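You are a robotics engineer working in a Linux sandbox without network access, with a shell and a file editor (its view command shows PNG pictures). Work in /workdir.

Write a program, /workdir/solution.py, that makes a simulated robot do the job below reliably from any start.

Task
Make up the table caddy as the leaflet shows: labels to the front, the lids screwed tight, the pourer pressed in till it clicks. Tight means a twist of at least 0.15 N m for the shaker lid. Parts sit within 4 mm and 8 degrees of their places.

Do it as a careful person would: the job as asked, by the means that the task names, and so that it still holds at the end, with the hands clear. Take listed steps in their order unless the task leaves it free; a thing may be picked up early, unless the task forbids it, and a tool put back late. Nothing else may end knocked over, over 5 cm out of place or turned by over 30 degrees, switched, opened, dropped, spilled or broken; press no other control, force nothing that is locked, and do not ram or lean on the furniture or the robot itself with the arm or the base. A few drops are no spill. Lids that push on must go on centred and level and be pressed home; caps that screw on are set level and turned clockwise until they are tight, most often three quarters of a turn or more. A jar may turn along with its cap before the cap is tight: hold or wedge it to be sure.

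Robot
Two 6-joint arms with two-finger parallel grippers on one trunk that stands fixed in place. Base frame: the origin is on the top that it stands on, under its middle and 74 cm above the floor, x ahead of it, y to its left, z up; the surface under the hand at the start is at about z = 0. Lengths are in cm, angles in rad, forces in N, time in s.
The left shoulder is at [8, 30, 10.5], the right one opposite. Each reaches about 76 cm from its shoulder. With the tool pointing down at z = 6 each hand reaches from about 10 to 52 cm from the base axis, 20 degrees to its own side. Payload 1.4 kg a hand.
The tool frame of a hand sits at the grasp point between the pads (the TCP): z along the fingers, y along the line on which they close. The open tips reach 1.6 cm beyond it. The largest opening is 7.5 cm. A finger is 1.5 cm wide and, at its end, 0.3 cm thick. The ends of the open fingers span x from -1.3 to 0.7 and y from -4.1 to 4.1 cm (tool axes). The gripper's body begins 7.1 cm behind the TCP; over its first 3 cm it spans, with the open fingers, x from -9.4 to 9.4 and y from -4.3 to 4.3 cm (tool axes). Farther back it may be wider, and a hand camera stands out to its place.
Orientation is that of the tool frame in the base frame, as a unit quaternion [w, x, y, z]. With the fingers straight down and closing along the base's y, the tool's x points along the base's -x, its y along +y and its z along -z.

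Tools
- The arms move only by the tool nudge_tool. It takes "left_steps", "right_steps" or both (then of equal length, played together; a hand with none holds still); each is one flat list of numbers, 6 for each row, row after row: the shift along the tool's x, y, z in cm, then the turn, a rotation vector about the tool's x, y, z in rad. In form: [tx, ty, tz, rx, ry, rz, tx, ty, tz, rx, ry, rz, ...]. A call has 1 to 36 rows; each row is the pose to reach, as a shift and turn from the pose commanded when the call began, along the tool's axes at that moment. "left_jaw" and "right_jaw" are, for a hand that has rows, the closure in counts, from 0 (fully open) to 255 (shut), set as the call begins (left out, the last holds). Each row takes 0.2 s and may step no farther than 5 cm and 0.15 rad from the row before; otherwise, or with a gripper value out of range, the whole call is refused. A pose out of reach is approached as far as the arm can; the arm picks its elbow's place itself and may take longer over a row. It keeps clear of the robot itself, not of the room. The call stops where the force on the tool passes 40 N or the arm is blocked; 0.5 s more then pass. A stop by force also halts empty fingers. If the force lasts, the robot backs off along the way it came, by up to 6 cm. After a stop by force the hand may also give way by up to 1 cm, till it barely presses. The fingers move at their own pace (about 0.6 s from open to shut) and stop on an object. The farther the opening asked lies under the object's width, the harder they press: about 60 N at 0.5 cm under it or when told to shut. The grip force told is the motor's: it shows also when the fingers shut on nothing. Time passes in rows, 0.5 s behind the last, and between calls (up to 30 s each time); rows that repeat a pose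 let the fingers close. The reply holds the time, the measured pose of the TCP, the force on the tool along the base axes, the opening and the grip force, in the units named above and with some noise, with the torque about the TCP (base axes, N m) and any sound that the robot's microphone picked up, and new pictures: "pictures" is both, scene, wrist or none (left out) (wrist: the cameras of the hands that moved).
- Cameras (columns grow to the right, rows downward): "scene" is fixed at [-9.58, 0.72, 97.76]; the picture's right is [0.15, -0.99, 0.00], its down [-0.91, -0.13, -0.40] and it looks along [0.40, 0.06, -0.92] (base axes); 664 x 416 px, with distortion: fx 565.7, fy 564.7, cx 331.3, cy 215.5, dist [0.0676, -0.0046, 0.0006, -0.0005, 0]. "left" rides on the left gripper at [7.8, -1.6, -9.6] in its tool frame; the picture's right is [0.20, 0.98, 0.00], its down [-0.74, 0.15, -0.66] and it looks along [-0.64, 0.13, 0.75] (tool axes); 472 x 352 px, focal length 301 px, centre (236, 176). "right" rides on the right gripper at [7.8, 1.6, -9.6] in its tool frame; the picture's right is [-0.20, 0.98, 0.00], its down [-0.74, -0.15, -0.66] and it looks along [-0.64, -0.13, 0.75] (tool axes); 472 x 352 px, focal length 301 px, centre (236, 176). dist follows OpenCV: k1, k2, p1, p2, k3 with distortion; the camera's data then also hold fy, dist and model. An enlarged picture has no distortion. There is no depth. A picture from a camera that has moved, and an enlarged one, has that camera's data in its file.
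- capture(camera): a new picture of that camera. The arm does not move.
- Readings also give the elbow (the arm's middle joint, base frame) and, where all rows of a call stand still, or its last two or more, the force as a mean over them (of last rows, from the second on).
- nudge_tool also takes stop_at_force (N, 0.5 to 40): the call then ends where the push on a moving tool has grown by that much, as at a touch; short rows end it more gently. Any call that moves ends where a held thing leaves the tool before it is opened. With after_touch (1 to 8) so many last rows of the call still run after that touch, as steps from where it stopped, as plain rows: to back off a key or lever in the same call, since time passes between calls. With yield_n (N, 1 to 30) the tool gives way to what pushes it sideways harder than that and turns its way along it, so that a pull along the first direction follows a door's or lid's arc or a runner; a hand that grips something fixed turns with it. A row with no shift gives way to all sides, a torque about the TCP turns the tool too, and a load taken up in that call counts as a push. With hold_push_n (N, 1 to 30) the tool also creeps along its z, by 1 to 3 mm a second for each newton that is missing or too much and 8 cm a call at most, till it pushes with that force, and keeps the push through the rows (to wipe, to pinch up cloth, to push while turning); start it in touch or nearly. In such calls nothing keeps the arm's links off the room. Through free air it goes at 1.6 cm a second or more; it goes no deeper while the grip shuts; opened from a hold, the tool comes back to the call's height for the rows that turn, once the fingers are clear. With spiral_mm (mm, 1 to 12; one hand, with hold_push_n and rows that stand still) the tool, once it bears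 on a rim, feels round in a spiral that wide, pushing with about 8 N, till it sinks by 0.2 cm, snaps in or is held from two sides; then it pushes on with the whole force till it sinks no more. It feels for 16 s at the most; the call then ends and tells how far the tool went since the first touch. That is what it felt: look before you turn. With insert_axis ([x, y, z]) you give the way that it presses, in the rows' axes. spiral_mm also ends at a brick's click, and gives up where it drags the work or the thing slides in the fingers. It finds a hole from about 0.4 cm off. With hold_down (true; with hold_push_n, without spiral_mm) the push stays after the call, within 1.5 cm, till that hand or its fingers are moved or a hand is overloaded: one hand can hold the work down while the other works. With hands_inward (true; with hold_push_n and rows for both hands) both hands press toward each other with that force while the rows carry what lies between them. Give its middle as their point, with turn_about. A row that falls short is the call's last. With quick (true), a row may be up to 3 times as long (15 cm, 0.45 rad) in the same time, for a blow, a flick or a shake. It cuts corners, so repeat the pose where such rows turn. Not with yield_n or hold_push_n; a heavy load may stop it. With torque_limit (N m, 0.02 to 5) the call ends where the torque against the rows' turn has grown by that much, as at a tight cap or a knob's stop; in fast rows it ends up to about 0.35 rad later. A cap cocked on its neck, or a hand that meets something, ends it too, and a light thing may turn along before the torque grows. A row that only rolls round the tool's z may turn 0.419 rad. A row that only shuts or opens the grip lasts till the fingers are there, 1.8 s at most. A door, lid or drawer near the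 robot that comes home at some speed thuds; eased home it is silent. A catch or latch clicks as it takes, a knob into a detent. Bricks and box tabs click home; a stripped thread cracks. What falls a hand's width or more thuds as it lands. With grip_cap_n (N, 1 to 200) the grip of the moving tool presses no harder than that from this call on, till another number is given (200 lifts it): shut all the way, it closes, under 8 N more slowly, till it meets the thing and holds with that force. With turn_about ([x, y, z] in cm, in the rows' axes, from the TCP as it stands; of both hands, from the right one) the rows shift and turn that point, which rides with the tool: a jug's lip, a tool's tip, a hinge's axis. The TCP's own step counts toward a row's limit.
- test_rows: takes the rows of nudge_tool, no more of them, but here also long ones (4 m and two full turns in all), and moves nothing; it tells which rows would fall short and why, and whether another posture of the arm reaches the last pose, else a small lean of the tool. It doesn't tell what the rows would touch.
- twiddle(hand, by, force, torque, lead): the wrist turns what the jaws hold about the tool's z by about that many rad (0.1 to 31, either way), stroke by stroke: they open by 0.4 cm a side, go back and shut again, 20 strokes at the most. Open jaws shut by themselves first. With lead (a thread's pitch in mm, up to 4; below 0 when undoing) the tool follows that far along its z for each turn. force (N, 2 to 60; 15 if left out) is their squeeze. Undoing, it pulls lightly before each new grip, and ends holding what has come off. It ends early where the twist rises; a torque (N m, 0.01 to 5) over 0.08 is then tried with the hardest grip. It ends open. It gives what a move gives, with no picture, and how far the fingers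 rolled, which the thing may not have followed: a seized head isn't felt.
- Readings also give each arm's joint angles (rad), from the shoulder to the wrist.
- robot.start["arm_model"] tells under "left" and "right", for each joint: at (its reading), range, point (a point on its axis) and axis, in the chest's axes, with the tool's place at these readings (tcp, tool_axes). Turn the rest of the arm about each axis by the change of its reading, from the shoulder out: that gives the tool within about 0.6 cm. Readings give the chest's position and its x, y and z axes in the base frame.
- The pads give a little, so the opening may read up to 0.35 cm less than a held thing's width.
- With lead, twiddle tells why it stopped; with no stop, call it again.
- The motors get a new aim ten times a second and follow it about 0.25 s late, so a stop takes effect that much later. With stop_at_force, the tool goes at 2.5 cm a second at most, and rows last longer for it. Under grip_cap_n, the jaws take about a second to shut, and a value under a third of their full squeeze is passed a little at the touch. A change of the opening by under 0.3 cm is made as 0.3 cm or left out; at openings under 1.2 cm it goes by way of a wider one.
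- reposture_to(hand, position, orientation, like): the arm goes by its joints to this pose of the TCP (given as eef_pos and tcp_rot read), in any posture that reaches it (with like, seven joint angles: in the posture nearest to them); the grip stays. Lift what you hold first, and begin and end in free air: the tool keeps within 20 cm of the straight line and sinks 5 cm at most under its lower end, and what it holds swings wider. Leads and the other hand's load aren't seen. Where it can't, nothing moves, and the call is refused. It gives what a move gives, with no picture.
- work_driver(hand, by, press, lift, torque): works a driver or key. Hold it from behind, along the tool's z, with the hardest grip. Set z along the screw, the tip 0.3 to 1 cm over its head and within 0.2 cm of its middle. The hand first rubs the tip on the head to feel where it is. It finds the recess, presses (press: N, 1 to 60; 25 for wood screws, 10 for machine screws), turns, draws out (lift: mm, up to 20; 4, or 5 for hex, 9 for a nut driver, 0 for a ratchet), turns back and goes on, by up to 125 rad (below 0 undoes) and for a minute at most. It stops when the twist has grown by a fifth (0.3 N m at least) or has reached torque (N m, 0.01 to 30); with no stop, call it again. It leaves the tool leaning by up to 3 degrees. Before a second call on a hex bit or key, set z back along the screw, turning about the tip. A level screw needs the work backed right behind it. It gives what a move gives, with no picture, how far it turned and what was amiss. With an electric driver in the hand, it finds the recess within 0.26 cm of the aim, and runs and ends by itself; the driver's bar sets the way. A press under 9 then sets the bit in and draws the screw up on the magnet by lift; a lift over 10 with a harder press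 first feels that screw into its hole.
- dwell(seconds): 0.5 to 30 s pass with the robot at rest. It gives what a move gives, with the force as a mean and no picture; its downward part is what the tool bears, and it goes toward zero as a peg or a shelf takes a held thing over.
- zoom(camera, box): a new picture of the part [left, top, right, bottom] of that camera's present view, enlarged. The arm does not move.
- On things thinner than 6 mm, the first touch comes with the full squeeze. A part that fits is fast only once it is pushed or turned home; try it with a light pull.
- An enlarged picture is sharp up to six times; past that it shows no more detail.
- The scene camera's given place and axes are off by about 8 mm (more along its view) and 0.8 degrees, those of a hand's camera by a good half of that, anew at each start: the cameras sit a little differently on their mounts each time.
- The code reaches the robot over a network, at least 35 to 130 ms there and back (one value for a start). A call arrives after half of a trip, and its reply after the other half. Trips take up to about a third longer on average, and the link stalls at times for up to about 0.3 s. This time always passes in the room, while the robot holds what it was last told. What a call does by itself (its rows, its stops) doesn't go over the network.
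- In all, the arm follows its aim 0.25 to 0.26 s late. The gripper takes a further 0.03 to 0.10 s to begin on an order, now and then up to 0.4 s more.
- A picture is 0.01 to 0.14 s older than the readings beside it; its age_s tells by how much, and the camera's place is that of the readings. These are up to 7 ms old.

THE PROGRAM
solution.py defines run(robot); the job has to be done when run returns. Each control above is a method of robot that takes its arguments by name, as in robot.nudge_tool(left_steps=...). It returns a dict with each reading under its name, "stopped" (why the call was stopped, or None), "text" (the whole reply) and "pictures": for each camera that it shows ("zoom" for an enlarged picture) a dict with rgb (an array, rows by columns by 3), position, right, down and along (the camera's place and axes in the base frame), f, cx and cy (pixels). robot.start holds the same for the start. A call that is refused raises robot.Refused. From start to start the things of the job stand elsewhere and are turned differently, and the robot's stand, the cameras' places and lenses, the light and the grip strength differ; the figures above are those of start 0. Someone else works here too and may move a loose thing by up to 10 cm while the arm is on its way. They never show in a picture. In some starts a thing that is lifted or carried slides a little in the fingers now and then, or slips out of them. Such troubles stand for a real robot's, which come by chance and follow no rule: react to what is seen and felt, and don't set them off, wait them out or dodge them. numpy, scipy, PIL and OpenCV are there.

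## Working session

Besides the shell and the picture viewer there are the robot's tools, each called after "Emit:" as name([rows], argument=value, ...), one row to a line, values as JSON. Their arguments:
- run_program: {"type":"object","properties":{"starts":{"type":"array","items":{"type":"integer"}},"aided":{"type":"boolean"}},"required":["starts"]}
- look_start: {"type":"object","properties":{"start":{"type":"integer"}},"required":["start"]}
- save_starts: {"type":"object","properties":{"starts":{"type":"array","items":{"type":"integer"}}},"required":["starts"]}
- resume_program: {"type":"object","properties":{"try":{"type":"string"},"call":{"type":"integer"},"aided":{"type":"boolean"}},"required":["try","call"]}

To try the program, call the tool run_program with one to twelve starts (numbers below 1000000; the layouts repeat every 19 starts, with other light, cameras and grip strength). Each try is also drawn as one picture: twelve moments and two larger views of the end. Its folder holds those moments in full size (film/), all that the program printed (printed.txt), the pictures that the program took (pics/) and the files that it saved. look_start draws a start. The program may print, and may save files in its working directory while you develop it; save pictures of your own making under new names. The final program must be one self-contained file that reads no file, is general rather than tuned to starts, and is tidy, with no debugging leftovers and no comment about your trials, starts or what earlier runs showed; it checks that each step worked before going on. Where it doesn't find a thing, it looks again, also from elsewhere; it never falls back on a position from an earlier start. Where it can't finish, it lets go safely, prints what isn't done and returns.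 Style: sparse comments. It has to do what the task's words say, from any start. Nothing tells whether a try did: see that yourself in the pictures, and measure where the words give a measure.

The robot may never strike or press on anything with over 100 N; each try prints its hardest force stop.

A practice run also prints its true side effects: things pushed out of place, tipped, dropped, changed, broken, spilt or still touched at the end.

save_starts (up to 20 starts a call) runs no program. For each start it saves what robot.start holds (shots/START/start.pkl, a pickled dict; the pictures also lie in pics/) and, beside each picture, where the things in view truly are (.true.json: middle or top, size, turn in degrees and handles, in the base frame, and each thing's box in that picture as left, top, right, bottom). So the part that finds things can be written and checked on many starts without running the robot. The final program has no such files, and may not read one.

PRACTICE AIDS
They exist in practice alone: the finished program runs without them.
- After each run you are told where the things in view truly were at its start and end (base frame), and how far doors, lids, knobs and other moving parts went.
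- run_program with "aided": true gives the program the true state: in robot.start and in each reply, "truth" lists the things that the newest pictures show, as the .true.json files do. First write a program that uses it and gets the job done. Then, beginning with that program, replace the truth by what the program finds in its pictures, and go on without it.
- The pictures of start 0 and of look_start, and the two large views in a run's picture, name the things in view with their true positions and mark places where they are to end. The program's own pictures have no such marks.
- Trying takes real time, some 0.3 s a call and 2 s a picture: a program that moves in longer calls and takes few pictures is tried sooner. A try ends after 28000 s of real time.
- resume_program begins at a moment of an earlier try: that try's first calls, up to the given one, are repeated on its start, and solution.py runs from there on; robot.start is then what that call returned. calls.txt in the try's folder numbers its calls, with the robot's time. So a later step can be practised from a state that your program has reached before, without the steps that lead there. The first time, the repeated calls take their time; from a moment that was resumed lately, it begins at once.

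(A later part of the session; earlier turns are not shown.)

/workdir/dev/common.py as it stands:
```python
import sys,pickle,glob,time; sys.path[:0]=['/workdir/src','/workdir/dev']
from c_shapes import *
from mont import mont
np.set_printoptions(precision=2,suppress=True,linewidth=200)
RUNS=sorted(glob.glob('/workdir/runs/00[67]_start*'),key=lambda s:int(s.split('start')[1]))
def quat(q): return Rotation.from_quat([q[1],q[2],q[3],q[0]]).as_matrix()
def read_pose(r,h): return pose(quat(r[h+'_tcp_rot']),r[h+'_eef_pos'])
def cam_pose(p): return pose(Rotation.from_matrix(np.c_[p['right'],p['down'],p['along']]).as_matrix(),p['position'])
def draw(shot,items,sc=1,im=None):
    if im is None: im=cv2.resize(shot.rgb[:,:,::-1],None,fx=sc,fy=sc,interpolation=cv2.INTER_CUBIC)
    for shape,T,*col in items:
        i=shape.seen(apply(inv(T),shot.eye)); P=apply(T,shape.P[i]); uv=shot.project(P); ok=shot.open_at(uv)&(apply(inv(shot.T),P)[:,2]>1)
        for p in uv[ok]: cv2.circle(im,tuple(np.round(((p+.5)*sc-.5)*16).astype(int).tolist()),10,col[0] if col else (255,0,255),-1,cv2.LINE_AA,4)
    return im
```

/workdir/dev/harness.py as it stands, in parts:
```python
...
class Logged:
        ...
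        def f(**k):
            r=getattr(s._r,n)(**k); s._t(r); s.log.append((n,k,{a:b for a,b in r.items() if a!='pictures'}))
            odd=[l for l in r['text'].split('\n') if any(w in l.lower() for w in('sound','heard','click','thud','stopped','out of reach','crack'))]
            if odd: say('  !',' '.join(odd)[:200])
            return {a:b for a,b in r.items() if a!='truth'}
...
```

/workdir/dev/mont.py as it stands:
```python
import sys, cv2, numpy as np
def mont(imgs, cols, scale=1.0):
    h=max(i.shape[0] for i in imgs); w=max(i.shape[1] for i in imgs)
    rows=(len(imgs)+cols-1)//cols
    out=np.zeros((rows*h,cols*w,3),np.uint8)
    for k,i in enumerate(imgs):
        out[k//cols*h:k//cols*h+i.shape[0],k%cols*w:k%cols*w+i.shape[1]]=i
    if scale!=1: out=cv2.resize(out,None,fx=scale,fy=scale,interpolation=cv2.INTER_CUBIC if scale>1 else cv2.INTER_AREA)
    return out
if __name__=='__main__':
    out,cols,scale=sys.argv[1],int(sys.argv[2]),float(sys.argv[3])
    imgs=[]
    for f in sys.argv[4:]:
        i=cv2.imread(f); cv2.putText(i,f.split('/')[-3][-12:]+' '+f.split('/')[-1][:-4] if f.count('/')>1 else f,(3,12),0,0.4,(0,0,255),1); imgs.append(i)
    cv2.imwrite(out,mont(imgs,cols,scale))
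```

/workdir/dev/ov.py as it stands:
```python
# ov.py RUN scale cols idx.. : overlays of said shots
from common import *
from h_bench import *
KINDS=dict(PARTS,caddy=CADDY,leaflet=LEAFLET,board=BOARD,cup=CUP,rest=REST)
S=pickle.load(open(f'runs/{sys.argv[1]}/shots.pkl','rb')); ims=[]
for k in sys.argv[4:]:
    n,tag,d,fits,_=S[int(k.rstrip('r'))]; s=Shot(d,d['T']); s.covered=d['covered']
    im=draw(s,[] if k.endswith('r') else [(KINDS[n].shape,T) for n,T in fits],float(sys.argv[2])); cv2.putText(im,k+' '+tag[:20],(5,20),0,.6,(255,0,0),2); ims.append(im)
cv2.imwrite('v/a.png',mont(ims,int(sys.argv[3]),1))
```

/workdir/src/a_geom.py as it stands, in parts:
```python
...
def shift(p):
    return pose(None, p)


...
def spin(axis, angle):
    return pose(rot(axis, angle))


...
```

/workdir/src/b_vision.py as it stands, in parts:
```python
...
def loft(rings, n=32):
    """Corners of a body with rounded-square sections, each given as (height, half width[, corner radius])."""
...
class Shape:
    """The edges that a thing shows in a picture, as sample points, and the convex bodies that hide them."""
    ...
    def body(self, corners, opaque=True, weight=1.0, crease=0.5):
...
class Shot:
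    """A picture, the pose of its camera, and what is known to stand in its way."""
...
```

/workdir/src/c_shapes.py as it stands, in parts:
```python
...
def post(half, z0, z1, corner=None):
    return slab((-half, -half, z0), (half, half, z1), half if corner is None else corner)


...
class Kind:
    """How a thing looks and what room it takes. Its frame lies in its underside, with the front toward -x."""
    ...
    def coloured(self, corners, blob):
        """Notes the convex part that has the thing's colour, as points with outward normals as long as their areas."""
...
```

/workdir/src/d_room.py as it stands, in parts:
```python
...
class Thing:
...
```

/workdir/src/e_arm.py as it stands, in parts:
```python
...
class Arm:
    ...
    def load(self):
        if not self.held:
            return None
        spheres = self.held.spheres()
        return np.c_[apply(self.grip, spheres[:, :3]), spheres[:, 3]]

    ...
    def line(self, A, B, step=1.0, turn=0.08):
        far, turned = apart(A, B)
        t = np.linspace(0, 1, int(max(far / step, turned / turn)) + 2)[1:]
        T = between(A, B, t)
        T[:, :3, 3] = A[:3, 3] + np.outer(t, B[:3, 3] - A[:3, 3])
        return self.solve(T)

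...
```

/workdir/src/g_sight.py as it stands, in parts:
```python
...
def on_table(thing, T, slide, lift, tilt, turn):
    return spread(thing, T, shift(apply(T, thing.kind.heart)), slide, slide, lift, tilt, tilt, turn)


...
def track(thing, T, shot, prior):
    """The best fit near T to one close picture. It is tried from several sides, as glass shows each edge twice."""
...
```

```bash
cd /workdir && sed -n 212,330p runs/037_start63/lines.txt | cut -c1-220
```

```text
456    measure lid 1 0.79 0.71 74 0.80 #82 lid d[-0.04 -0.13  0.  ] t0/0 y0
458    measure lid 2 0.91 0.76 148 0.88 #83 lid d[-0.12 -0.04  0.  ] t0/0 y0
458  leg lid d[-0.12 -0.04  0.  ] t0/0 y0 left tilt 0 w4.4 cost 3.5 final
461    pregrasp 0.78 0.84 72 [ 0.04 -0.02 -0.18] #84 lid d[-0.07 -0.06 -0.18] t0/0 y0
469    shut F [-0.4, -0.3, -0.1] Mz -0.02 op 4.29 err [ 0.08 -0.09  0.05] 0.4
471    hold 0.77 0.77 63 [ 0.1  -0.02  0.07 -0.12  1.43  0.  ] #85 lid d[-0.07 -0.1  -0.15] t2/0 y0
472  INJECT lid [27.5 16.1 10.8] bottom 9.4
474   travel:965 < poise:1863 < cap:2052 < persist:2221
snap trouble475 call 474 MB 541
487    seek lid 0.70 0.68 275 0.22 [32. 16.  1.] 0.61 0.55 142 0.46 [32.  1. 13.] 0.60 0.48 187 0.62 [30.  1.  9.]
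489    measure lid 1 0.56 0.65 81 0.08 #86 BAD lid d[-0.15 -0.02  0.05] t20/162 y0
491    measure lid 2 0.62 0.66 162 0.06 #87 BAD lid d[-0.04 -0.09  0.01] t22/162 y0
493    measure lid 3 0.63 0.65 228 0.09 #88 BAD lid d[-0.06 -0.18 -0.  ] t20/162 y0
495    measure lid 4 0.63 0.64 319 0.08 #89 BAD lid d[-0.01 -0.16  0.03] t19/162 y0
497    measure lid 5 0.64 0.64 403 0.08 #90 BAD lid d[-0.09 -0.12  0.1 ] t20/162 y0
499    measure lid 6 0.65 0.65 481 0.08 #91 BAD lid d[-0.06 -0.1   0.09] t20/162 y0
499  truly [('er lid', [25.7, 21.7, 1.7], 0), ('er lid', [25.5, 21.8, 5.5], 0), ('er lid', [27.5, 16.4, 11.1], 17), ('er lid', [31.9, 15.9, 1.4], 162), ('er lid', [27.2, 33.8, 1.7], 0), ('er lid', [22.9, -25.4, 1.7], 0)]
502   caddy at 0.84 300 [-0.03  0.   -0.03] #92 caddy d[-0.02 -0.13 -0.23] t0/0 y0
505    measure cheese 1 0.74 0.65 120 0.66 #93 cheese d[-0.16 -0.11  0.  ] t0/0 y0
505    marks [0.81  nan  nan 0.29]
508    measure cheese 2 0.78 0.64 243 0.70 #94 cheese d[-0.06 -0.1   0.  ] t0/0 y0 faced
508  pocketed cheese d[-0.06 -0.1   0.  ] t0/0 y0 faced
511    measure lid 1 0.59 0.67 86 0.09 #95 BAD lid d[-0.3  -0.03  0.15] t18/162 y0
513    measure lid 2 0.58 0.61 168 0.08 #96 BAD lid d[-0.2  -0.06  0.17] t18/162 y0
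515    measure lid 3 0.61 0.63 248 0.08 #97 BAD lid d[-0.16 -0.08  0.08] t20/162 y0
517    measure lid 4 0.63 0.63 329 0.10 #98 BAD lid d[-0.15 -0.09  0.05] t20/162 y0
519    measure lid 5 0.65 0.64 413 0.12 #99 BAD lid d[-0.16 -0.08  0.05] t21/162 y0
519  leg BAD lid d[-0.16 -0.08  0.05] t21/162 y0 left tilt 15 w4.4 cost 8.9 final
522    pregrasp 0.71 0.56 47 [ 0.03  0.11 -0.19] #100 BAD lid d[-0.12  0.03 -0.14] t21/162 y0
527    shut F [0.2, 0.2, 0.0] Mz -0.02 op 4.25 err [ 0.08 -0.01  0.02] 0.1
529    hold 0.55 0.12 63 [-0.04 -0.    0.02  0.23  4.65  0.06] #101 BAD lid d[-0.14 -0.03 -0.2 ] t16/162 y0
530  INJECT lid [28.6 15.7  8.4] bottom 7.0
532   travel:965 < poise:1863 < cap:2052 < persist:2221
snap trouble533 call 532 MB 545
544    seek lid 0.65 0.65 235 0.18 [32. 16.  1.] 0.57 0.56 102 0.32 [32.  1. 12.] 0.48 0.41 207 0.37 [32.  6. 11.]
546    measure lid 1 0.58 0.66 82 0.09 #102 BAD lid d[-0.14 -0.08  0.07] t20/163 y0
548    measure lid 2 0.63 0.67 164 0.05 #103 BAD lid d[-0.05 -0.12  0.01] t20/163 y0
550    measure lid 3 0.62 0.65 241 0.05 #104 BAD lid d[-0.08 -0.19  0.01] t20/163 y0
552    measure lid 4 0.63 0.64 326 0.07 #105 BAD lid d[-0.04 -0.21  0.01] t19/163 y0
554    measure lid 5 0.64 0.64 408 0.08 #106 BAD lid d[-0.05 -0.18 -0.02] t19/163 y0
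556    measure lid 6 0.64 0.64 492 0.07 #107 BAD lid d[-0.1  -0.14  0.02] t20/163 y0
556  truly [('er lid', [25.7, 21.7, 1.7], 0), ('er lid', [25.5, 21.8, 5.5], 0), ('er lid', [31.8, 16.0, 5.1], 162), ('er lid', [28.7, 15.9, 8.6], 165), ('er lid', [32.0, 15.9, 1.4], 163), ('er lid', [27.2, 33.8, 1.7], 0)
559   caddy at 0.84 301 [-0.02  0.03  0.01] #108 caddy d[-0.01 -0.12 -0.19] t0/0 y0
561    measure oil 1 0.71 0.55 157 0.84 #109 oil d[-0.18 -0.31 -0.02] t90/90 y0 faced
563    measure oil 2 0.71 0.54 310 0.78 #110 BAD oil d[-0.17 -0.42 -0.02] t90/90 y0 faced
566    measure lid 1 0.84 0.76 81 0.79 #111 lid d[-0.02  0.    0.  ] t0/0 y0
568    measure lid 2 0.89 0.73 155 0.88 #112 lid d[ 0.   -0.05  0.  ] t0/0 y0
570    measure lid 1 0.58 0.67 86 0.07 #113 BAD lid d[-0.3  -0.09  0.16] t18/163 y0
572    measure lid 2 0.63 0.67 171 0.07 #114 BAD lid d[-0.2  -0.13  0.19] t18/163 y0
574    measure lid 3 0.65 0.67 254 0.07 #115 BAD lid d[-0.18 -0.12  0.15] t19/163 y0
577    measure lid 1 0.75 0.66 76 0.77 #116 lid d[-0.07 -0.19  0.  ] t0/0 y0
579    measure lid 2 0.85 0.71 150 0.84 #117 lid d[-0.07 -0.23  0.  ] t0/0 y0
581    measure sign 1 0.95 0.92 76 0.75 #118 BAD sign d[-0.34 -0.23 -0.02] t0/2 y0 faced
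583    measure sign 2 0.99 0.90 159 0.67 #119 sign d[-0.28 -0.22 -0.02] t0/2 y0 faced
585    measure pourer 1 0.80 0.71 115 0.70 #120 pourer d[-0.06 -0.14  0.  ] t0/0 y0
587    measure pourer 2 0.87 0.73 246 0.74 #121 pourer d[-0.09 -0.17  0.  ] t0/0 y0
590    measure cheese 1 0.74 0.65 120 0.68 #122 cheese d[-0.17 -0.13  0.  ] t0/0 y0
590    marks [0.8   nan  nan 0.32]
593    measure cheese 2 0.78 0.64 244 0.71 #123 cheese d[-0.1  -0.08  0.  ] t0/0 y0 faced
593  pocketed cheese d[-0.1  -0.08  0.  ] t0/0 y0 faced
596    measure lid 1 0.58 0.67 86 0.04 #124 BAD lid d[-0.34 -0.05  0.16] t18/163 y0
598    measure lid 2 0.63 0.67 174 0.06 #125 BAD lid d[-0.2  -0.1   0.18] t18/163 y0
600    measure lid 3 0.65 0.67 253 0.07 #126 BAD lid d[-0.16 -0.09  0.14] t19/163 y0
600  leg BAD lid d[-0.16 -0.09  0.14] t19/163 y0 left tilt 15 w4.4 cost 9.3 final
603    pregrasp 0.62 0.31 48 [ 0.03 -0.13 -0.04] #127 BAD lid d[-0.13 -0.22  0.1 ] t19/163 y0
607    shut F [-0.9, -0.4, 0.8] Mz 0.0 op 4.27 err [-0.02 -0.01 -0.02] 0.2
609    hold 0.53 0.06 63 [-0.15 -0.01  0.06  0.06  2.59  0.02] #128 BAD lid d[-0.02 -0.04  0.04] t17/162 y0
612    hold 0.49 0.03 63 [ 0.02  0.05 -0.01  0.01 -0.32  0.  ] #129 BAD lid d[0.01 0.06 0.08] t1/179 y0
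612    spot 0.70 69 [-0.03  0.13  0.01] #130 cheese d[-0.1   0.04  0.01] t0/0 y0 faced
612    poise F [1.5, -1.0, 1.0] Mz 0.04 op 4.27 err [ 0.27  0.02 -0.07] 0.9
620    seat F [1.0, -1.2, 0.8] Mz 0.0 op 4.27 err [ 0.14 -0.09  0.69] 0.5
621    seat F [1.0, -3.4, 5.6] Mz -0.01 op 4.27 err [ 0.19 -0.11  0.59] 0.6
622    seat F [1.0, -2.3, 8.5] Mz -0.01 op 4.27 err [0.17 0.06 0.54] 1.1
623    turn 28 0.05 F [-1.4, -0.4, 4.9] Mz 0.02 op 4.27 err [ 0.68 -0.33  0.64] 2.6
631    turn 26 0.05 F [0.5, -1.2, 2.9] Mz 0.02 op 4.29 err [ 0.43 -0.29  0.08] 1.6
637    turn 26 0.05 F [0.4, -0.2, 2.8] Mz 0.02 op 4.28 err [ 0.47 -0.2   0.03] 1.5
643    turn 27 0.05 F [0.5, -0.9, 2.6] Mz 0.02 op 4.29 err [ 0.46 -0.2  -0.03] 1.5
650    turn 27 0.05 F [-0.1, -2.4, 3.8] Mz 0.01 op 4.29 err [ 0.43 -0.17 -0.05] 1.4
657    turn 27 0.05 F [-0.9, -1.4, 3.3] Mz 0.06 op 4.29 err [ 0.45 -0.2   0.02] 1.2
662    turn 27 0.05 F [-0.1, -0.7, 3.4] Mz 0.02 op 4.27 err [ 0.54 -0.28  0.1 ] 1.7
668    turn 27 0.05 F [-0.8, 0.2, 2.2] Mz 0.0 op 4.25 err [ 0.42 -0.27  0.  ] 1.2
674    turn 27 0.05 F [1.0, -2.6, 2.6] Mz 0.01 op 4.26 err [ 0.41 -0.26  0.  ] 1.5
680    turn 27 0.05 F [1.4, -2.6, 2.2] Mz 0.03 op 4.25 err [ 0.5  -0.21  0.04] 1.7
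687    turn 28 0.05 F [-0.7, -1.1, 1.8] Mz 0.01 op 4.23 err [ 0.36 -0.18 -0.02] 1.5
693    turn 28 0.05 F [-0.1, -0.7, 2.0] Mz 0.04 op 4.22 err [ 0.43 -0.16 -0.01] 1.3
700    turn 28 0.03 F [-0.5, -2.4, 2.8] Mz 0.03 op 4.27 err [ 0.45 -0.13  0.  ] 1.3
706    turn 28 0.00 F [0.6, -0.1, 2.7] Mz 0.03 op 4.29 err [ 0.42 -0.18  0.01] 1.3
708   screw:2098 < cap:2060 < persist:2221
snap trouble709 call 708 MB 546
714   caddy at 0.80 284 [-0.04  0.01  0.03] #131 caddy d[-0.01 -0.12 -0.17] t1/0 y-0
717    measure cheese 1 0.82 0.80 78 0.59 #132 cheese d[-0.16  0.    0.  ] t0/0 y-0
717    marks [0.77  nan  nan  nan]
719    measure cheese 2 0.84 0.73 151 0.69 #133 BAD cheese d[-0.18  0.02  0.  ] t0/0 y90 faced
719  pocketed cheese d[-0.18  0.02  0.  ] t0/0 y-0 faced
722    pregrasp 0.41 0.02 90 [ 0.2  -0.12 -0.08] #134 BAD lid d[-0.03 -0.07 -1.28] t1/180 y0
722   grasp:1805 < grasp:2358 < cap:2048 < persist:2221
snap trouble723 call 722 MB 546
728   caddy at 0.80 286 [-0.05  0.    0.01] #135 caddy d[-0.01 -0.13 -0.19] t1/0 y-0
731    measure cheese 1 0.82 0.79 78 0.62 #136 cheese d[-0.19  0.01  0.  ] t0/0 y-0
731    marks [0.76  nan  nan  nan]
733    measure cheese 2 0.83 0.73 151 0.68 #137 BAD cheese d[-0.2   0.02  0.  ] t0/0 y90 faced
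733  pocketed cheese d[-0.2   0.02  0.  ] t0/0 y-0 faced
736    pregrasp 0.55 0.09 86 [0.38 0.53 0.72] #138 BAD lid d[ 0.15  0.58 -0.48] t1/180 y0
741    shut F [0.1, -0.1, 0.7] Mz -0.01 op 4.21 err [0.02 0.02 0.02] 0.5
742    turn 40 0.06 F [-2.3, 0.8, 1.9] Mz 0.02 op 4.21 err [ 0.11 -0.5   0.06] 1.5
743    turn 76 0.13 F [-1.8, 1.1, 2.3] Mz 0.09 op 4.21 err [ 0.04 -0.52  0.18] 1.8
744    turn 97 0.17 F [0.0, 0.9, 3.7] Mz 0.05 op 4.21 err [-0.16 -0.31  0.19] 1.4
750    turn 36 0.06 F [0.9, -2.1, 2.9] Mz 0.01 op 4.29 err [ 0.22 -0.23  0.03] 1.3
751    turn 72 0.13 F [-1.9, 0.5, 2.0] Mz 0.05 op 4.29 err [ 0.27 -0.47  0.17] 2.1
752    turn 97 0.17 F [-2.8, 0.2, 2.0] Mz 0.03 op 4.29 err [-0.1  -0.5   0.21] 1.9
758    turn 36 0.06 F [-1.2, 0.7, 1.9] Mz 0.06 op 4.23 err [ 0.18 -0.36  0.04] 1.3
759    turn 72 0.13 F [-1.1, -0.7, 3.7] Mz 0.02 op 4.23 err [ 0.1  -0.5   0.16] 1.9
760    turn 97 0.17 F [-1.3, 0.4, 1.9] Mz 0.0 op 4.23 err [-0.19 -0.36  0.2 ] 1.6
768    turn 36 0.06 F [-0.1, -1.9, 1.9] Mz 0.02 op 4.28 err [ 0.15 -0.43 -0.04] 1.2
769    turn 72 0.13 F [-1.0, -0.8, 2.8] Mz 0.04 op 4.28 err [ 0.05 -0.43  0.06] 1.5
770    turn 97 0.17 F [-1.5, 0.0, 2.8] Mz 0.02 op 4.28 err [-0.12 -0.41  0.12] 1.4
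777    turn 36 0.03 F [-0.1, 0.0, 2.0] Mz 0.01 op 4.27 err [ 0.13 -0.43 -0.01] 1.2
778    turn 72 0.03 F [-0.9, 0.4, 2.6] Mz 0.05 op 4.27 err [ 0.06 -0.44  0.04] 1.6
779    turn 97 0.03 F [0.0, -1.5, 2.4] Mz 0.07 op 4.27 err [-0.09 -0.32  0.05] 1.4
```

View /workdir/runs/037_start63/film.png

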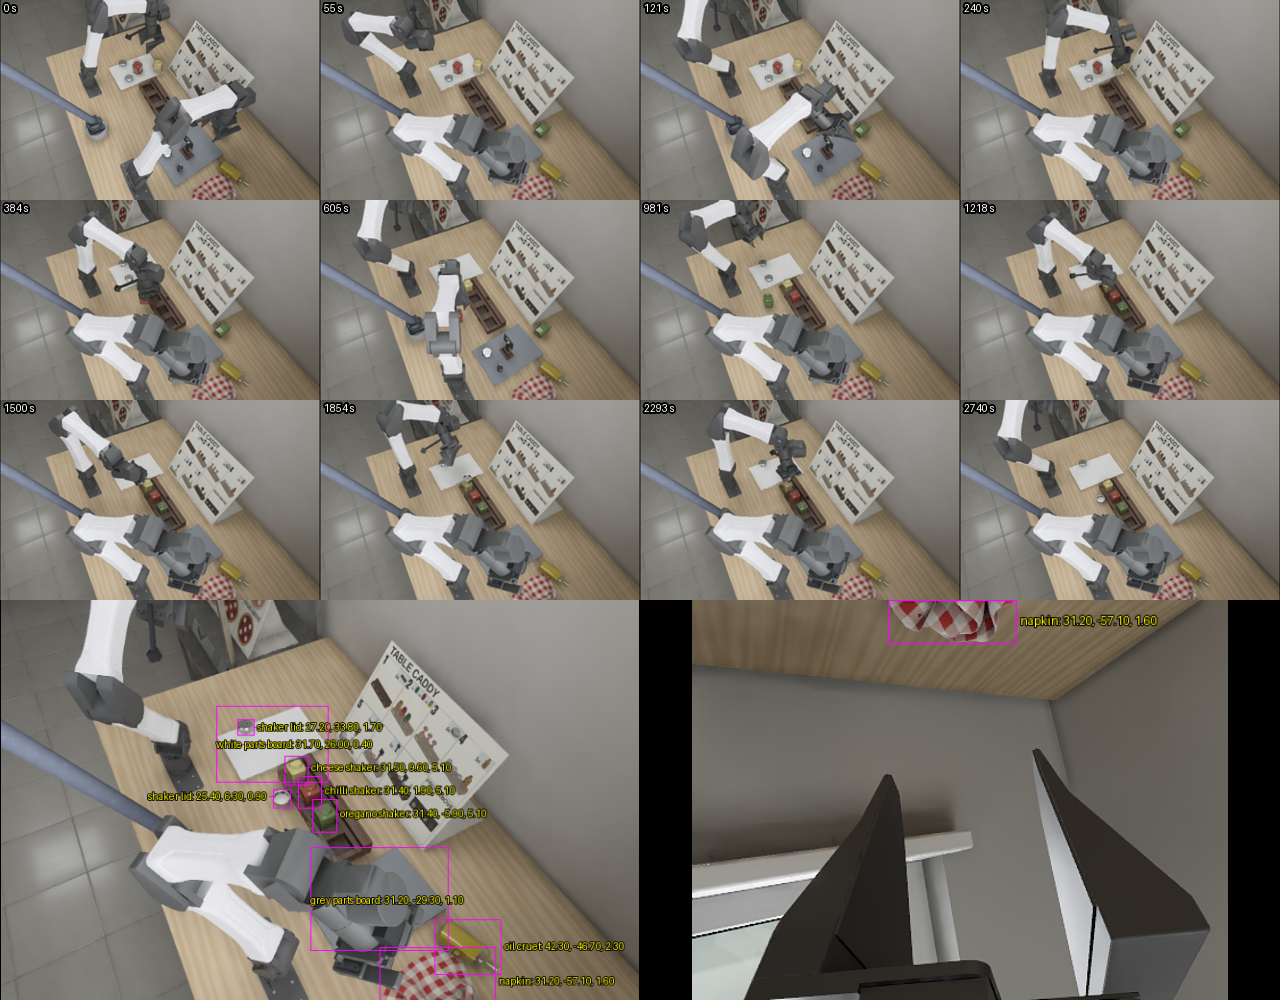

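```bash
cd /workdir && sed -n 146,215p runs/037_start65/lines.txt | cut -c1-170; cat dev/slips.py; export OMP_NUM_THREADS=1; python dev/slips.py 2>&1 | tail -20
```

```text
323    shut F [0.1, -1.6, -0.9] Mz -0.02 op 4.29 err [-0.07  0.11 -0.22] 0.3
325    hold 0.83 0.75 54 [-0.08  0.02 -0.06 -0.09 -0.64  0.02] #46 BAD lid d[ 0.05 -0.1  -0.46] t1/0 y0
326  INJECT lid [27.1 -5.7  5.7] bottom 4.2
328   travel:965 < poise:1863 < cap:2052 < persist:2221
snap trouble329 call 328 MB 575
341    seek lid 0.64 0.58 263 0.35 [28.  1.  0.] 0.58 0.47 193 0.60 [28. -0.  1.] 0.51 0.46 176 0.37 [37.  7. 11.]
344    measure lid 1 0.55 0.64 85 0.02 #47 BAD lid d[-0.01 -0.27  0.  ] t0/180 y0
347    measure lid 2 0.59 0.63 171 0.02 #48 BAD lid d[-0.   -0.15  0.  ] t0/180 y0
349    measure lid 3 0.61 0.63 258 0.05 #49 BAD lid d[ 0.  -0.1  0. ] t0/180 y0
352    measure lid 4 0.62 0.64 342 0.04 #50 BAD lid d[-0.01 -0.19  0.  ] t0/180 y0
355    measure lid 5 0.61 0.63 430 0.03 #51 BAD lid d[ 0.01 -0.12  0.  ] t0/180 y0
358    measure lid 6 0.61 0.61 520 0.06 #52 BAD lid d[ 0.02 -0.07  0.  ] t0/180 y0
360    measure lid 1 0.51 0.59 84 0.04 #53 BAD lid d[ 0.11 -0.17  0.  ] t0/180 y0
363    measure lid 2 0.57 0.61 170 0.03 #54 BAD lid d[ 0.02 -0.05  0.  ] t0/180 y0
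365    measure lid 3 0.58 0.61 258 0.03 #55 BAD lid d[ 0.06 -0.    0.  ] t0/180 y0
368    measure lid 1 0.47 0.50 74 0.18 #56 BAD lid d[ -2.06 -11.94   2.39] t64/0 y0
379    seek lid 0.56 0.47 155 0.54 [34. 15. 11.] 0.49 0.39 221 0.47 [34.  0. 11.] 0.40 0.36 297 0.26 [53. 23.  2.]
382    measure lid 1 0.43 0.42 72 0.33 #57 BAD lid d[-0.62 -6.69  3.95] t94/0 y0
393    seek lid 0.51 0.59 61 0.13 [ 21. -32.   2.] 0.49 0.39 221 0.47 [34.  0. 11.] 0.41 0.41 121 0.16 [ 43. -22.   3.]
395    measure lid 1 0.43 0.49 76 0.07 #58 BAD lid d[ -2.03 -17.62   0.66] t48/0 y0
407    seek lid 0.50 0.43 185 0.39 [43. 22.  5.] 0.49 0.39 221 0.47 [34.  0. 11.] 0.47 0.42 210 0.29 [44. -3.  8.]
410    measure lid 1 0.41 0.51 58 0.00 #59 BAD lid d[ 8.82  3.22 -2.84] t61/0 y0
421  truly [('er lid', [32.3, 32.0, 1.8], 0), ('er lid', [32.1, 32.0, 5.5], 0), ('er lid', [24.9, -13.8, 1.7], 0), ('er lid', [24.9, -13.8, 5.9], 0), ('er lid', [27.0, -5
421   seek:1531 < relocate:1599 < relocate:2374 < recover:2207 < persist:2220
snap trouble422 call 421 MB 584
427   caddy at 0.81 366 [ 0.08  0.15 -0.13] #60 caddy d[ 0.07  0.13 -0.33] t1/0 y1
430    measure oil 1 0.73 0.62 168 0.66 #61 oil d[0.12 0.09 0.  ] t0/0 y1
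430    marks [0.2 nan nan nan]
432    measure oil 2 0.77 0.62 333 0.69 #62 oil d[0.09 0.04 0.  ] t0/0 y0
432    marks [0.2  0.25 0.25  nan]
434    measure oil 3 0.75 0.61 498 0.66 #63 oil d[0.09 0.09 0.  ] t0/0 y0
434    marks [0.36 0.26 0.26 0.92]
437    measure lid 1 0.83 0.76 71 0.80 #64 lid d[-0.23  0.01  0.  ] t0/0 y0
439    measure lid 2 0.90 0.75 145 0.89 #65 lid d[-0.14  0.05  0.  ] t0/0 y0
442    measure lid 1 0.40 0.48 70 0.00 #66 BAD lid d[0.56 0.94 1.98] t66/15 y0
452    seek lid 0.65 0.58 258 0.40 [28.  1. -0.] 0.56 0.42 177 0.69 [28. -1.  1.] 0.46 0.40 209 0.38 [34.  0. 11.]
455    measure lid 1 0.54 0.63 86 0.02 #67 BAD lid d[-0.01 -0.22  0.  ] t0/180 y0
458    measure lid 2 0.58 0.63 172 0.02 #68 BAD lid d[ 0.   -0.12  0.  ] t0/180 y0
460    measure lid 3 0.60 0.63 258 0.02 #69 BAD lid d[-0.   -0.08  0.  ] t0/180 y0
463    measure lid 4 0.61 0.64 343 0.02 #70 BAD lid d[-0.02 -0.13  0.  ] t0/180 y0
466    measure lid 5 0.61 0.62 433 0.03 #71 BAD lid d[ 0.05 -0.06  0.  ] t0/180 y0
469    measure lid 6 0.62 0.62 524 0.07 #72 BAD lid d[-0.  -0.1  0. ] t0/180 y0
472    measure lid 1 0.42 0.49 78 0.02 #73 BAD lid d[ 0.3  -0.67  0.  ] t0/180 y0
484    seek lid 0.60 0.51 161 0.55 [35. 15. 11.] 0.46 0.40 209 0.38 [34.  0. 11.] 0.38 0.34 360 0.23 [54. 26.  1.]
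487    measure lid 1 0.49 0.52 74 0.22 #74 BAD lid d[-2.92 -3.63  3.62] t65/0 y0
499    seek lid 0.49 0.57 62 0.11 [ 21. -32.   2.] 0.46 0.40 209 0.38 [34.  0. 11.] 0.44 0.40 266 0.28 [42. 22.  5.]
511    seek lid 0.50 0.41 145 0.50 [41. 22.  5.] 0.47 0.42 297 0.27 [34. 10. 10.] 0.46 0.40 209 0.38 [34.  0. 11.]
523  truly [('er lid', [32.3, 32.0, 1.8], 0), ('er lid', [32.1, 32.0, 5.5], 0), ('er lid', [24.9, -13.8, 1.7], 0), ('er lid', [24.9, -13.8, 5.9], 0), ('er lid', [27.0, -5
525    measure sign 1 0.90 0.85 85 0.73 #75 sign d[-0.02 -0.1  -0.02] t0/0 y1 faced
527    measure sign 2 0.99 0.87 172 0.77 #76 sign d[-0.06  0.06 -0.02] t0/0 y1 faced
529    measure pourer 1 0.89 0.80 128 0.70 #77 pourer d[0.14 0.02 0.  ] t0/0 y0
531    measure pourer 2 0.91 0.76 254 0.78 #78 pourer d[ 0.14 -0.01  0.  ] t0/0 y0
534    measure chilli 1 0.78 0.64 123 0.81 #79 chilli d[ 0.03 -0.06  0.  ] t0/0 y0
534    marks [nan nan nan nan]
536    measure chilli 2 0.80 0.62 243 0.84 #80 chilli d[ 0.02 -0.09  0.  ] t0/0 y1
536    marks [0.89 0.23  nan  nan]
536  pocketed chilli d[ 0.02 -0.09  0.  ] t0/0 y1 faced
539    measure lid 1 0.43 0.52 76 0.00 #81 BAD lid d[0.85 3.3  0.42] t44/15 y0
549    seek lid 0.62 0.56 257 0.35 [28.  1. -0.] 0.60 0.54 258 0.35 [28.  1.  0.] 0.53 0.42 184 0.60 [28. -2.  2.]
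552    measure lid 1 0.55 0.64 86 0.04 #82 BAD lid d[-0.02 -0.22  0.  ] t0/180 y0
555    measure lid 2 0.59 0.63 173 0.04 #83 BAD lid d[-0.02 -0.11  0.  ] t0/180 y0
557    measure lid 3 0.61 0.63 259 0.05 #84 BAD lid d[-0.01 -0.07  0.  ] t0/180 y0
560    measure lid 4 0.62 0.64 344 0.04 #85 BAD lid d[-0.02 -0.14  0.  ] t0/180 y0
563    measure lid 5 0.62 0.63 431 0.03 #86 BAD lid d[ 0.   -0.09  0.  ] t0/180 y0
566    measure lid 6 0.62 0.62 519 0.05 #87 BAD lid d[ 0.   -0.11  0.  ] t0/180 y0
566  truly [('er lid', [32.3, 32.0, 1.8], 0), ('er lid', [32.1, 32.0, 5.5], 0), ('er lid', [24.9, -13.8, 1.7], 0), ('er lid', [24.9, -13.8, 5.9], 0), ('er lid', [27.0, -5
568    measure lid 1 0.60 0.65 90 0.17 #88 BAD lid d[-0.06  0.03  0.  ] t0/180 y0
571    measure lid 2 0.61 0.62 178 0.16 #89 BAD lid d[ 0.01 -0.04  0.  ] t0/180 y0
573    measure lid 3 0.61 0.62 264 0.12 #90 BAD lid d[ 0.03 -0.04  0.  ] t0/180 y0
584    seek lid 0.66 0.53 226 0.65 [31. -7.  1.] 0.65 0.60 342 0.30 [28.  1. -0.] 0.60 0.48 238 0.61 [30. -7.  1.]
import pickle,glob,numpy as np,sys
np.set_printoptions(precision=1,suppress=True,linewidth=200)
for f in sorted(glob.glob('/workdir/runs/0[2-9]*/lines.txt')):
    if 'left the tool' not in open(f).read(): continue
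    L=pickle.load(open(f.replace('lines.txt','log.pkl'),'rb'))
    for i,(n,k,r) in enumerate(L):
        if 'left the tool' in str(r.get('stopped')) and n=='nudge_tool':
            h='left' if 'left_steps' in k else 'right'
            j=max(j for j in range(i) if L[j][1].get(h+'_jaw')==255)
            ngr=sum(1 for a in range(i) if any(L[a][1].get(s+'_jaw')==255 and L[a][2][s+'_opening']>.3 for s in('left','right')))
            p0,p1=np.array(L[j][2][h+'_eef_pos']),np.array(r[h+'_eef_pos'])
            print(f.split('/')[-2],i,'grasp no',ngr,'moved',p1-p0,'dt %.1f'%(r['time_s']-L[j][2]['time_s']),'op',L[j][2][h+'_opening'],r[h+'_opening'],r.get('heard'))
024_start21 85 grasp no 1 moved [ 1.3 -7.2  5. ] dt 4.9 op 4.56 0.0 None
024_start21 519 grasp no 18 moved [ 0.2 -0.   4.6] dt 2.8 op 4.6 2.34 None
029_start42 82 grasp no 1 moved [-2.  -0.1  5.9] dt 5.0 op 4.57 0.0 None
031_start44 637 grasp no 20 moved [ 0.5 -0.8  5. ] dt 2.4 op 4.58 0.73 None
031_start50 951 grasp no 23 moved [-0.4  2.8 10.7] dt 4.8 op 2.36 0.0 None
034_start59 323 grasp no 8 moved [ 3.4 -7.8  6.8] dt 4.9 op 4.22 0.0 None
034_start59 522 grasp no 17 moved [0.3 0.  5.7] dt 2.8 op 4.56 2.36 None
036_start57 363 grasp no 10 moved [-0.   0.1  4.1] dt 2.4 op 1.85 0.0 None
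```

```bash
cd /workdir && export OMP_NUM_THREADS=1 && python dev/ov.py 037_start65 0.9 3 47r 48r 49r 50r 51r 52r && cp v/a.png v/b.png && python dev/ov.py 037_start63 0.9 3 86r 87r 88r 82r 83r 128r
```

```text
(no output)
```

View /workdir/v/b.png

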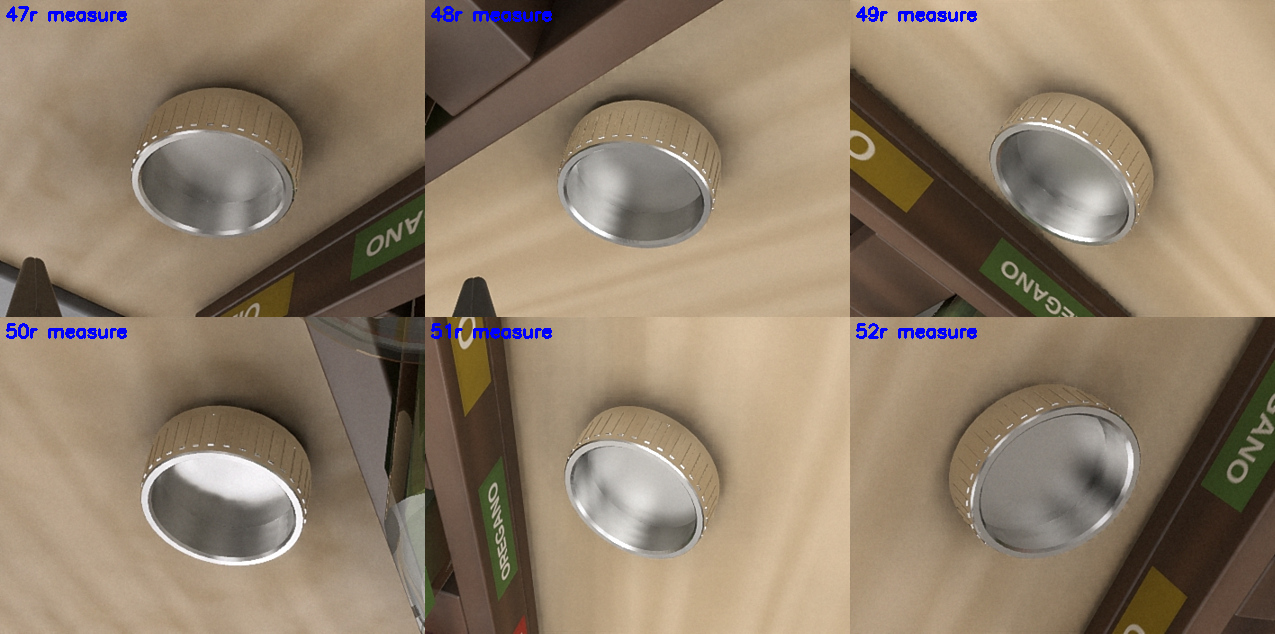

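View /workdir/v/a.png

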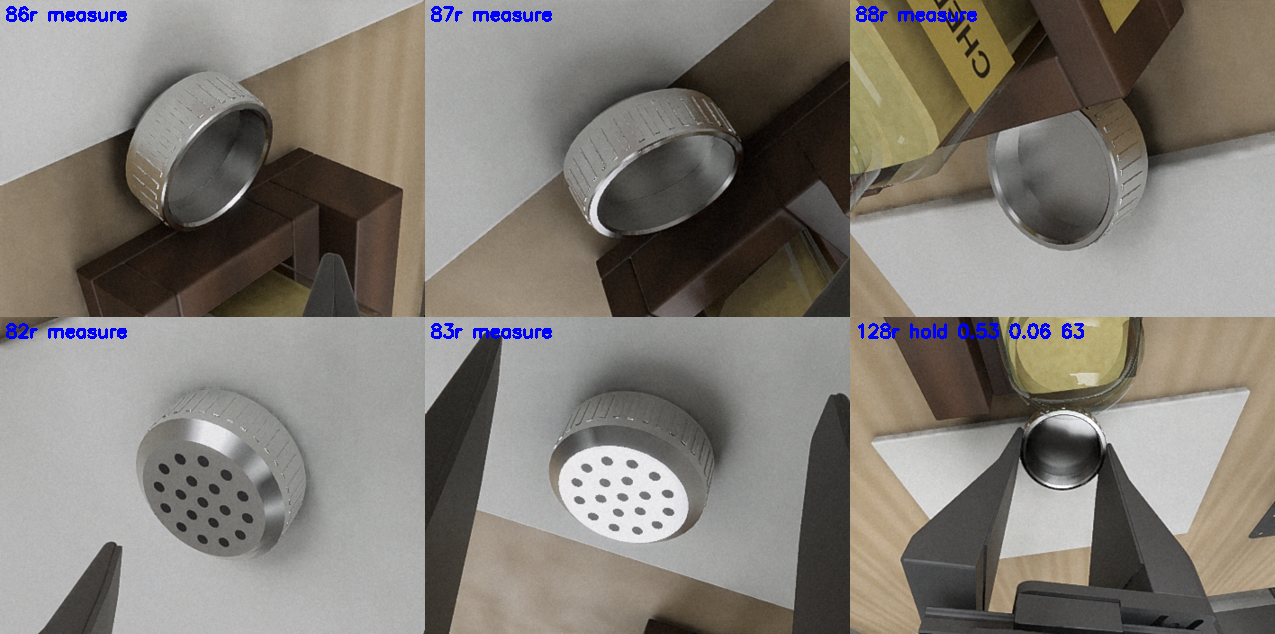

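```bash
cd /workdir && export OMP_NUM_THREADS=1 && cat dev/common.py && cat > dev/z1.py <<'E'
from common import *
from h_bench import *
S65=pickle.load(open('runs/037_start65/shots.pkl','rb')); S63=pickle.load(open('runs/037_start63/shots.pkl','rb'))
class A: pass
def mk(e):
    d=e[2]; s=Shot(d,d['T']); s.covered=d['covered']; s.arm=A(); s.arm.tint=d['tint']; return s,e[3][0][1]
data=[mk(S65[i]) for i in range(47,53)]+[mk(S63[i]) for i in (86,87,89,90,91)]
flip=shift((0,0,1.8))@spin(1,np.pi)
def score(ro,zb,ri,zi=0):
    sh=Shape(0.3).body(loft([(0,ro),(zb,2.2),(1.44,2.2),(1.8,1.8)])).line(loft([(zi,ri)]),facing=(0,0,-1))
    k=Kind(sh,[post(2.2,0,1.8)],1.8,True); k.coloured(loft([(1.78,1.4),(1.8,1.4)]),1.4); out=[]
    for s,T in data:
        th=Thing('lid',k,T@flip); f=track(th,th.T,s,on_table(th,th.T,.3,.3,.03,.1)); out.append(f.support)
    return np.mean(out),np.array(out)
for a in [(2.199,.1,1.9),(2.1,.1,1.9),(2.05,.15,1.9),(2.1,.1,1.85),(2.1,.1,1.95),(2.05,.15,1.85),(2.1,.2,1.88),(2.15,.1,1.88)]:
    print(a,*score(*a))
E
python dev/z1.py
```

```text
import sys,pickle,glob,time; sys.path[:0]=['/workdir/src','/workdir/dev']
from c_shapes import *
from mont import mont
np.set_printoptions(precision=2,suppress=True,linewidth=200)
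RUNS=sorted(glob.glob('/workdir/runs/00[67]_start*'),key=lambda s:int(s.split('start')[1]))
def quat(q): return Rotation.from_quat([q[1],q[2],q[3],q[0]]).as_matrix()
def read_pose(r,h): return pose(quat(r[h+'_tcp_rot']),r[h+'_eef_pos'])
def cam_pose(p): return pose(Rotation.from_matrix(np.c_[p['right'],p['down'],p['along']]).as_matrix(),p['position'])
def draw(shot,items,sc=1,im=None):
    if im is None: im=cv2.resize(shot.rgb[:,:,::-1],None,fx=sc,fy=sc,interpolation=cv2.INTER_CUBIC)
    for shape,T,*col in items:
        i=shape.seen(apply(inv(T),shot.eye)); P=apply(T,shape.P[i]); uv=shot.project(P); ok=shot.open_at(uv)&(apply(inv(shot.T),P)[:,2]>1)
        for p in uv[ok]: cv2.circle(im,tuple(np.round(((p+.5)*sc-.5)*16).astype(int).tolist()),10,col[0] if col else (255,0,255),-1,cv2.LINE_AA,4)
    return im
(2.199, 0.1, 1.9) 0.7238643630153427 [0.7  0.69 0.71 0.69 0.69 0.72 0.75 0.77 0.77 0.71 0.76]
(2.1, 0.1, 1.9) 0.6620529202377998 [0.65 0.61 0.66 0.7  0.62 0.63 0.69 0.72 0.66 0.64 0.69]
(2.05, 0.15, 1.9) 0.6528755279184378 [0.65 0.62 0.64 0.66 0.64 0.63 0.69 0.71 0.6  0.65 0.7 ]
(2.1, 0.1, 1.85) 0.6268253466401815 [0.6  0.57 0.61 0.66 0.58 0.61 0.65 0.67 0.65 0.61 0.7 ]
(2.1, 0.1, 1.95) 0.6935412017450115 [0.67 0.66 0.7  0.74 0.64 0.68 0.73 0.7  0.64 0.72 0.73]
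(2.05, 0.15, 1.85) 0.6244943728799625 [0.6  0.58 0.6  0.62 0.6  0.57 0.66 0.69 0.6  0.62 0.71]
(2.1, 0.2, 1.88) 0.6695507973841276 [0.62 0.61 0.65 0.7  0.62 0.63 0.72 0.74 0.7  0.63 0.74]
(2.15, 0.1, 1.88) 0.7041511171023509 [0.67 0.66 0.69 0.71 0.67 0.69 0.75 0.75 0.74 0.67 0.75]
```

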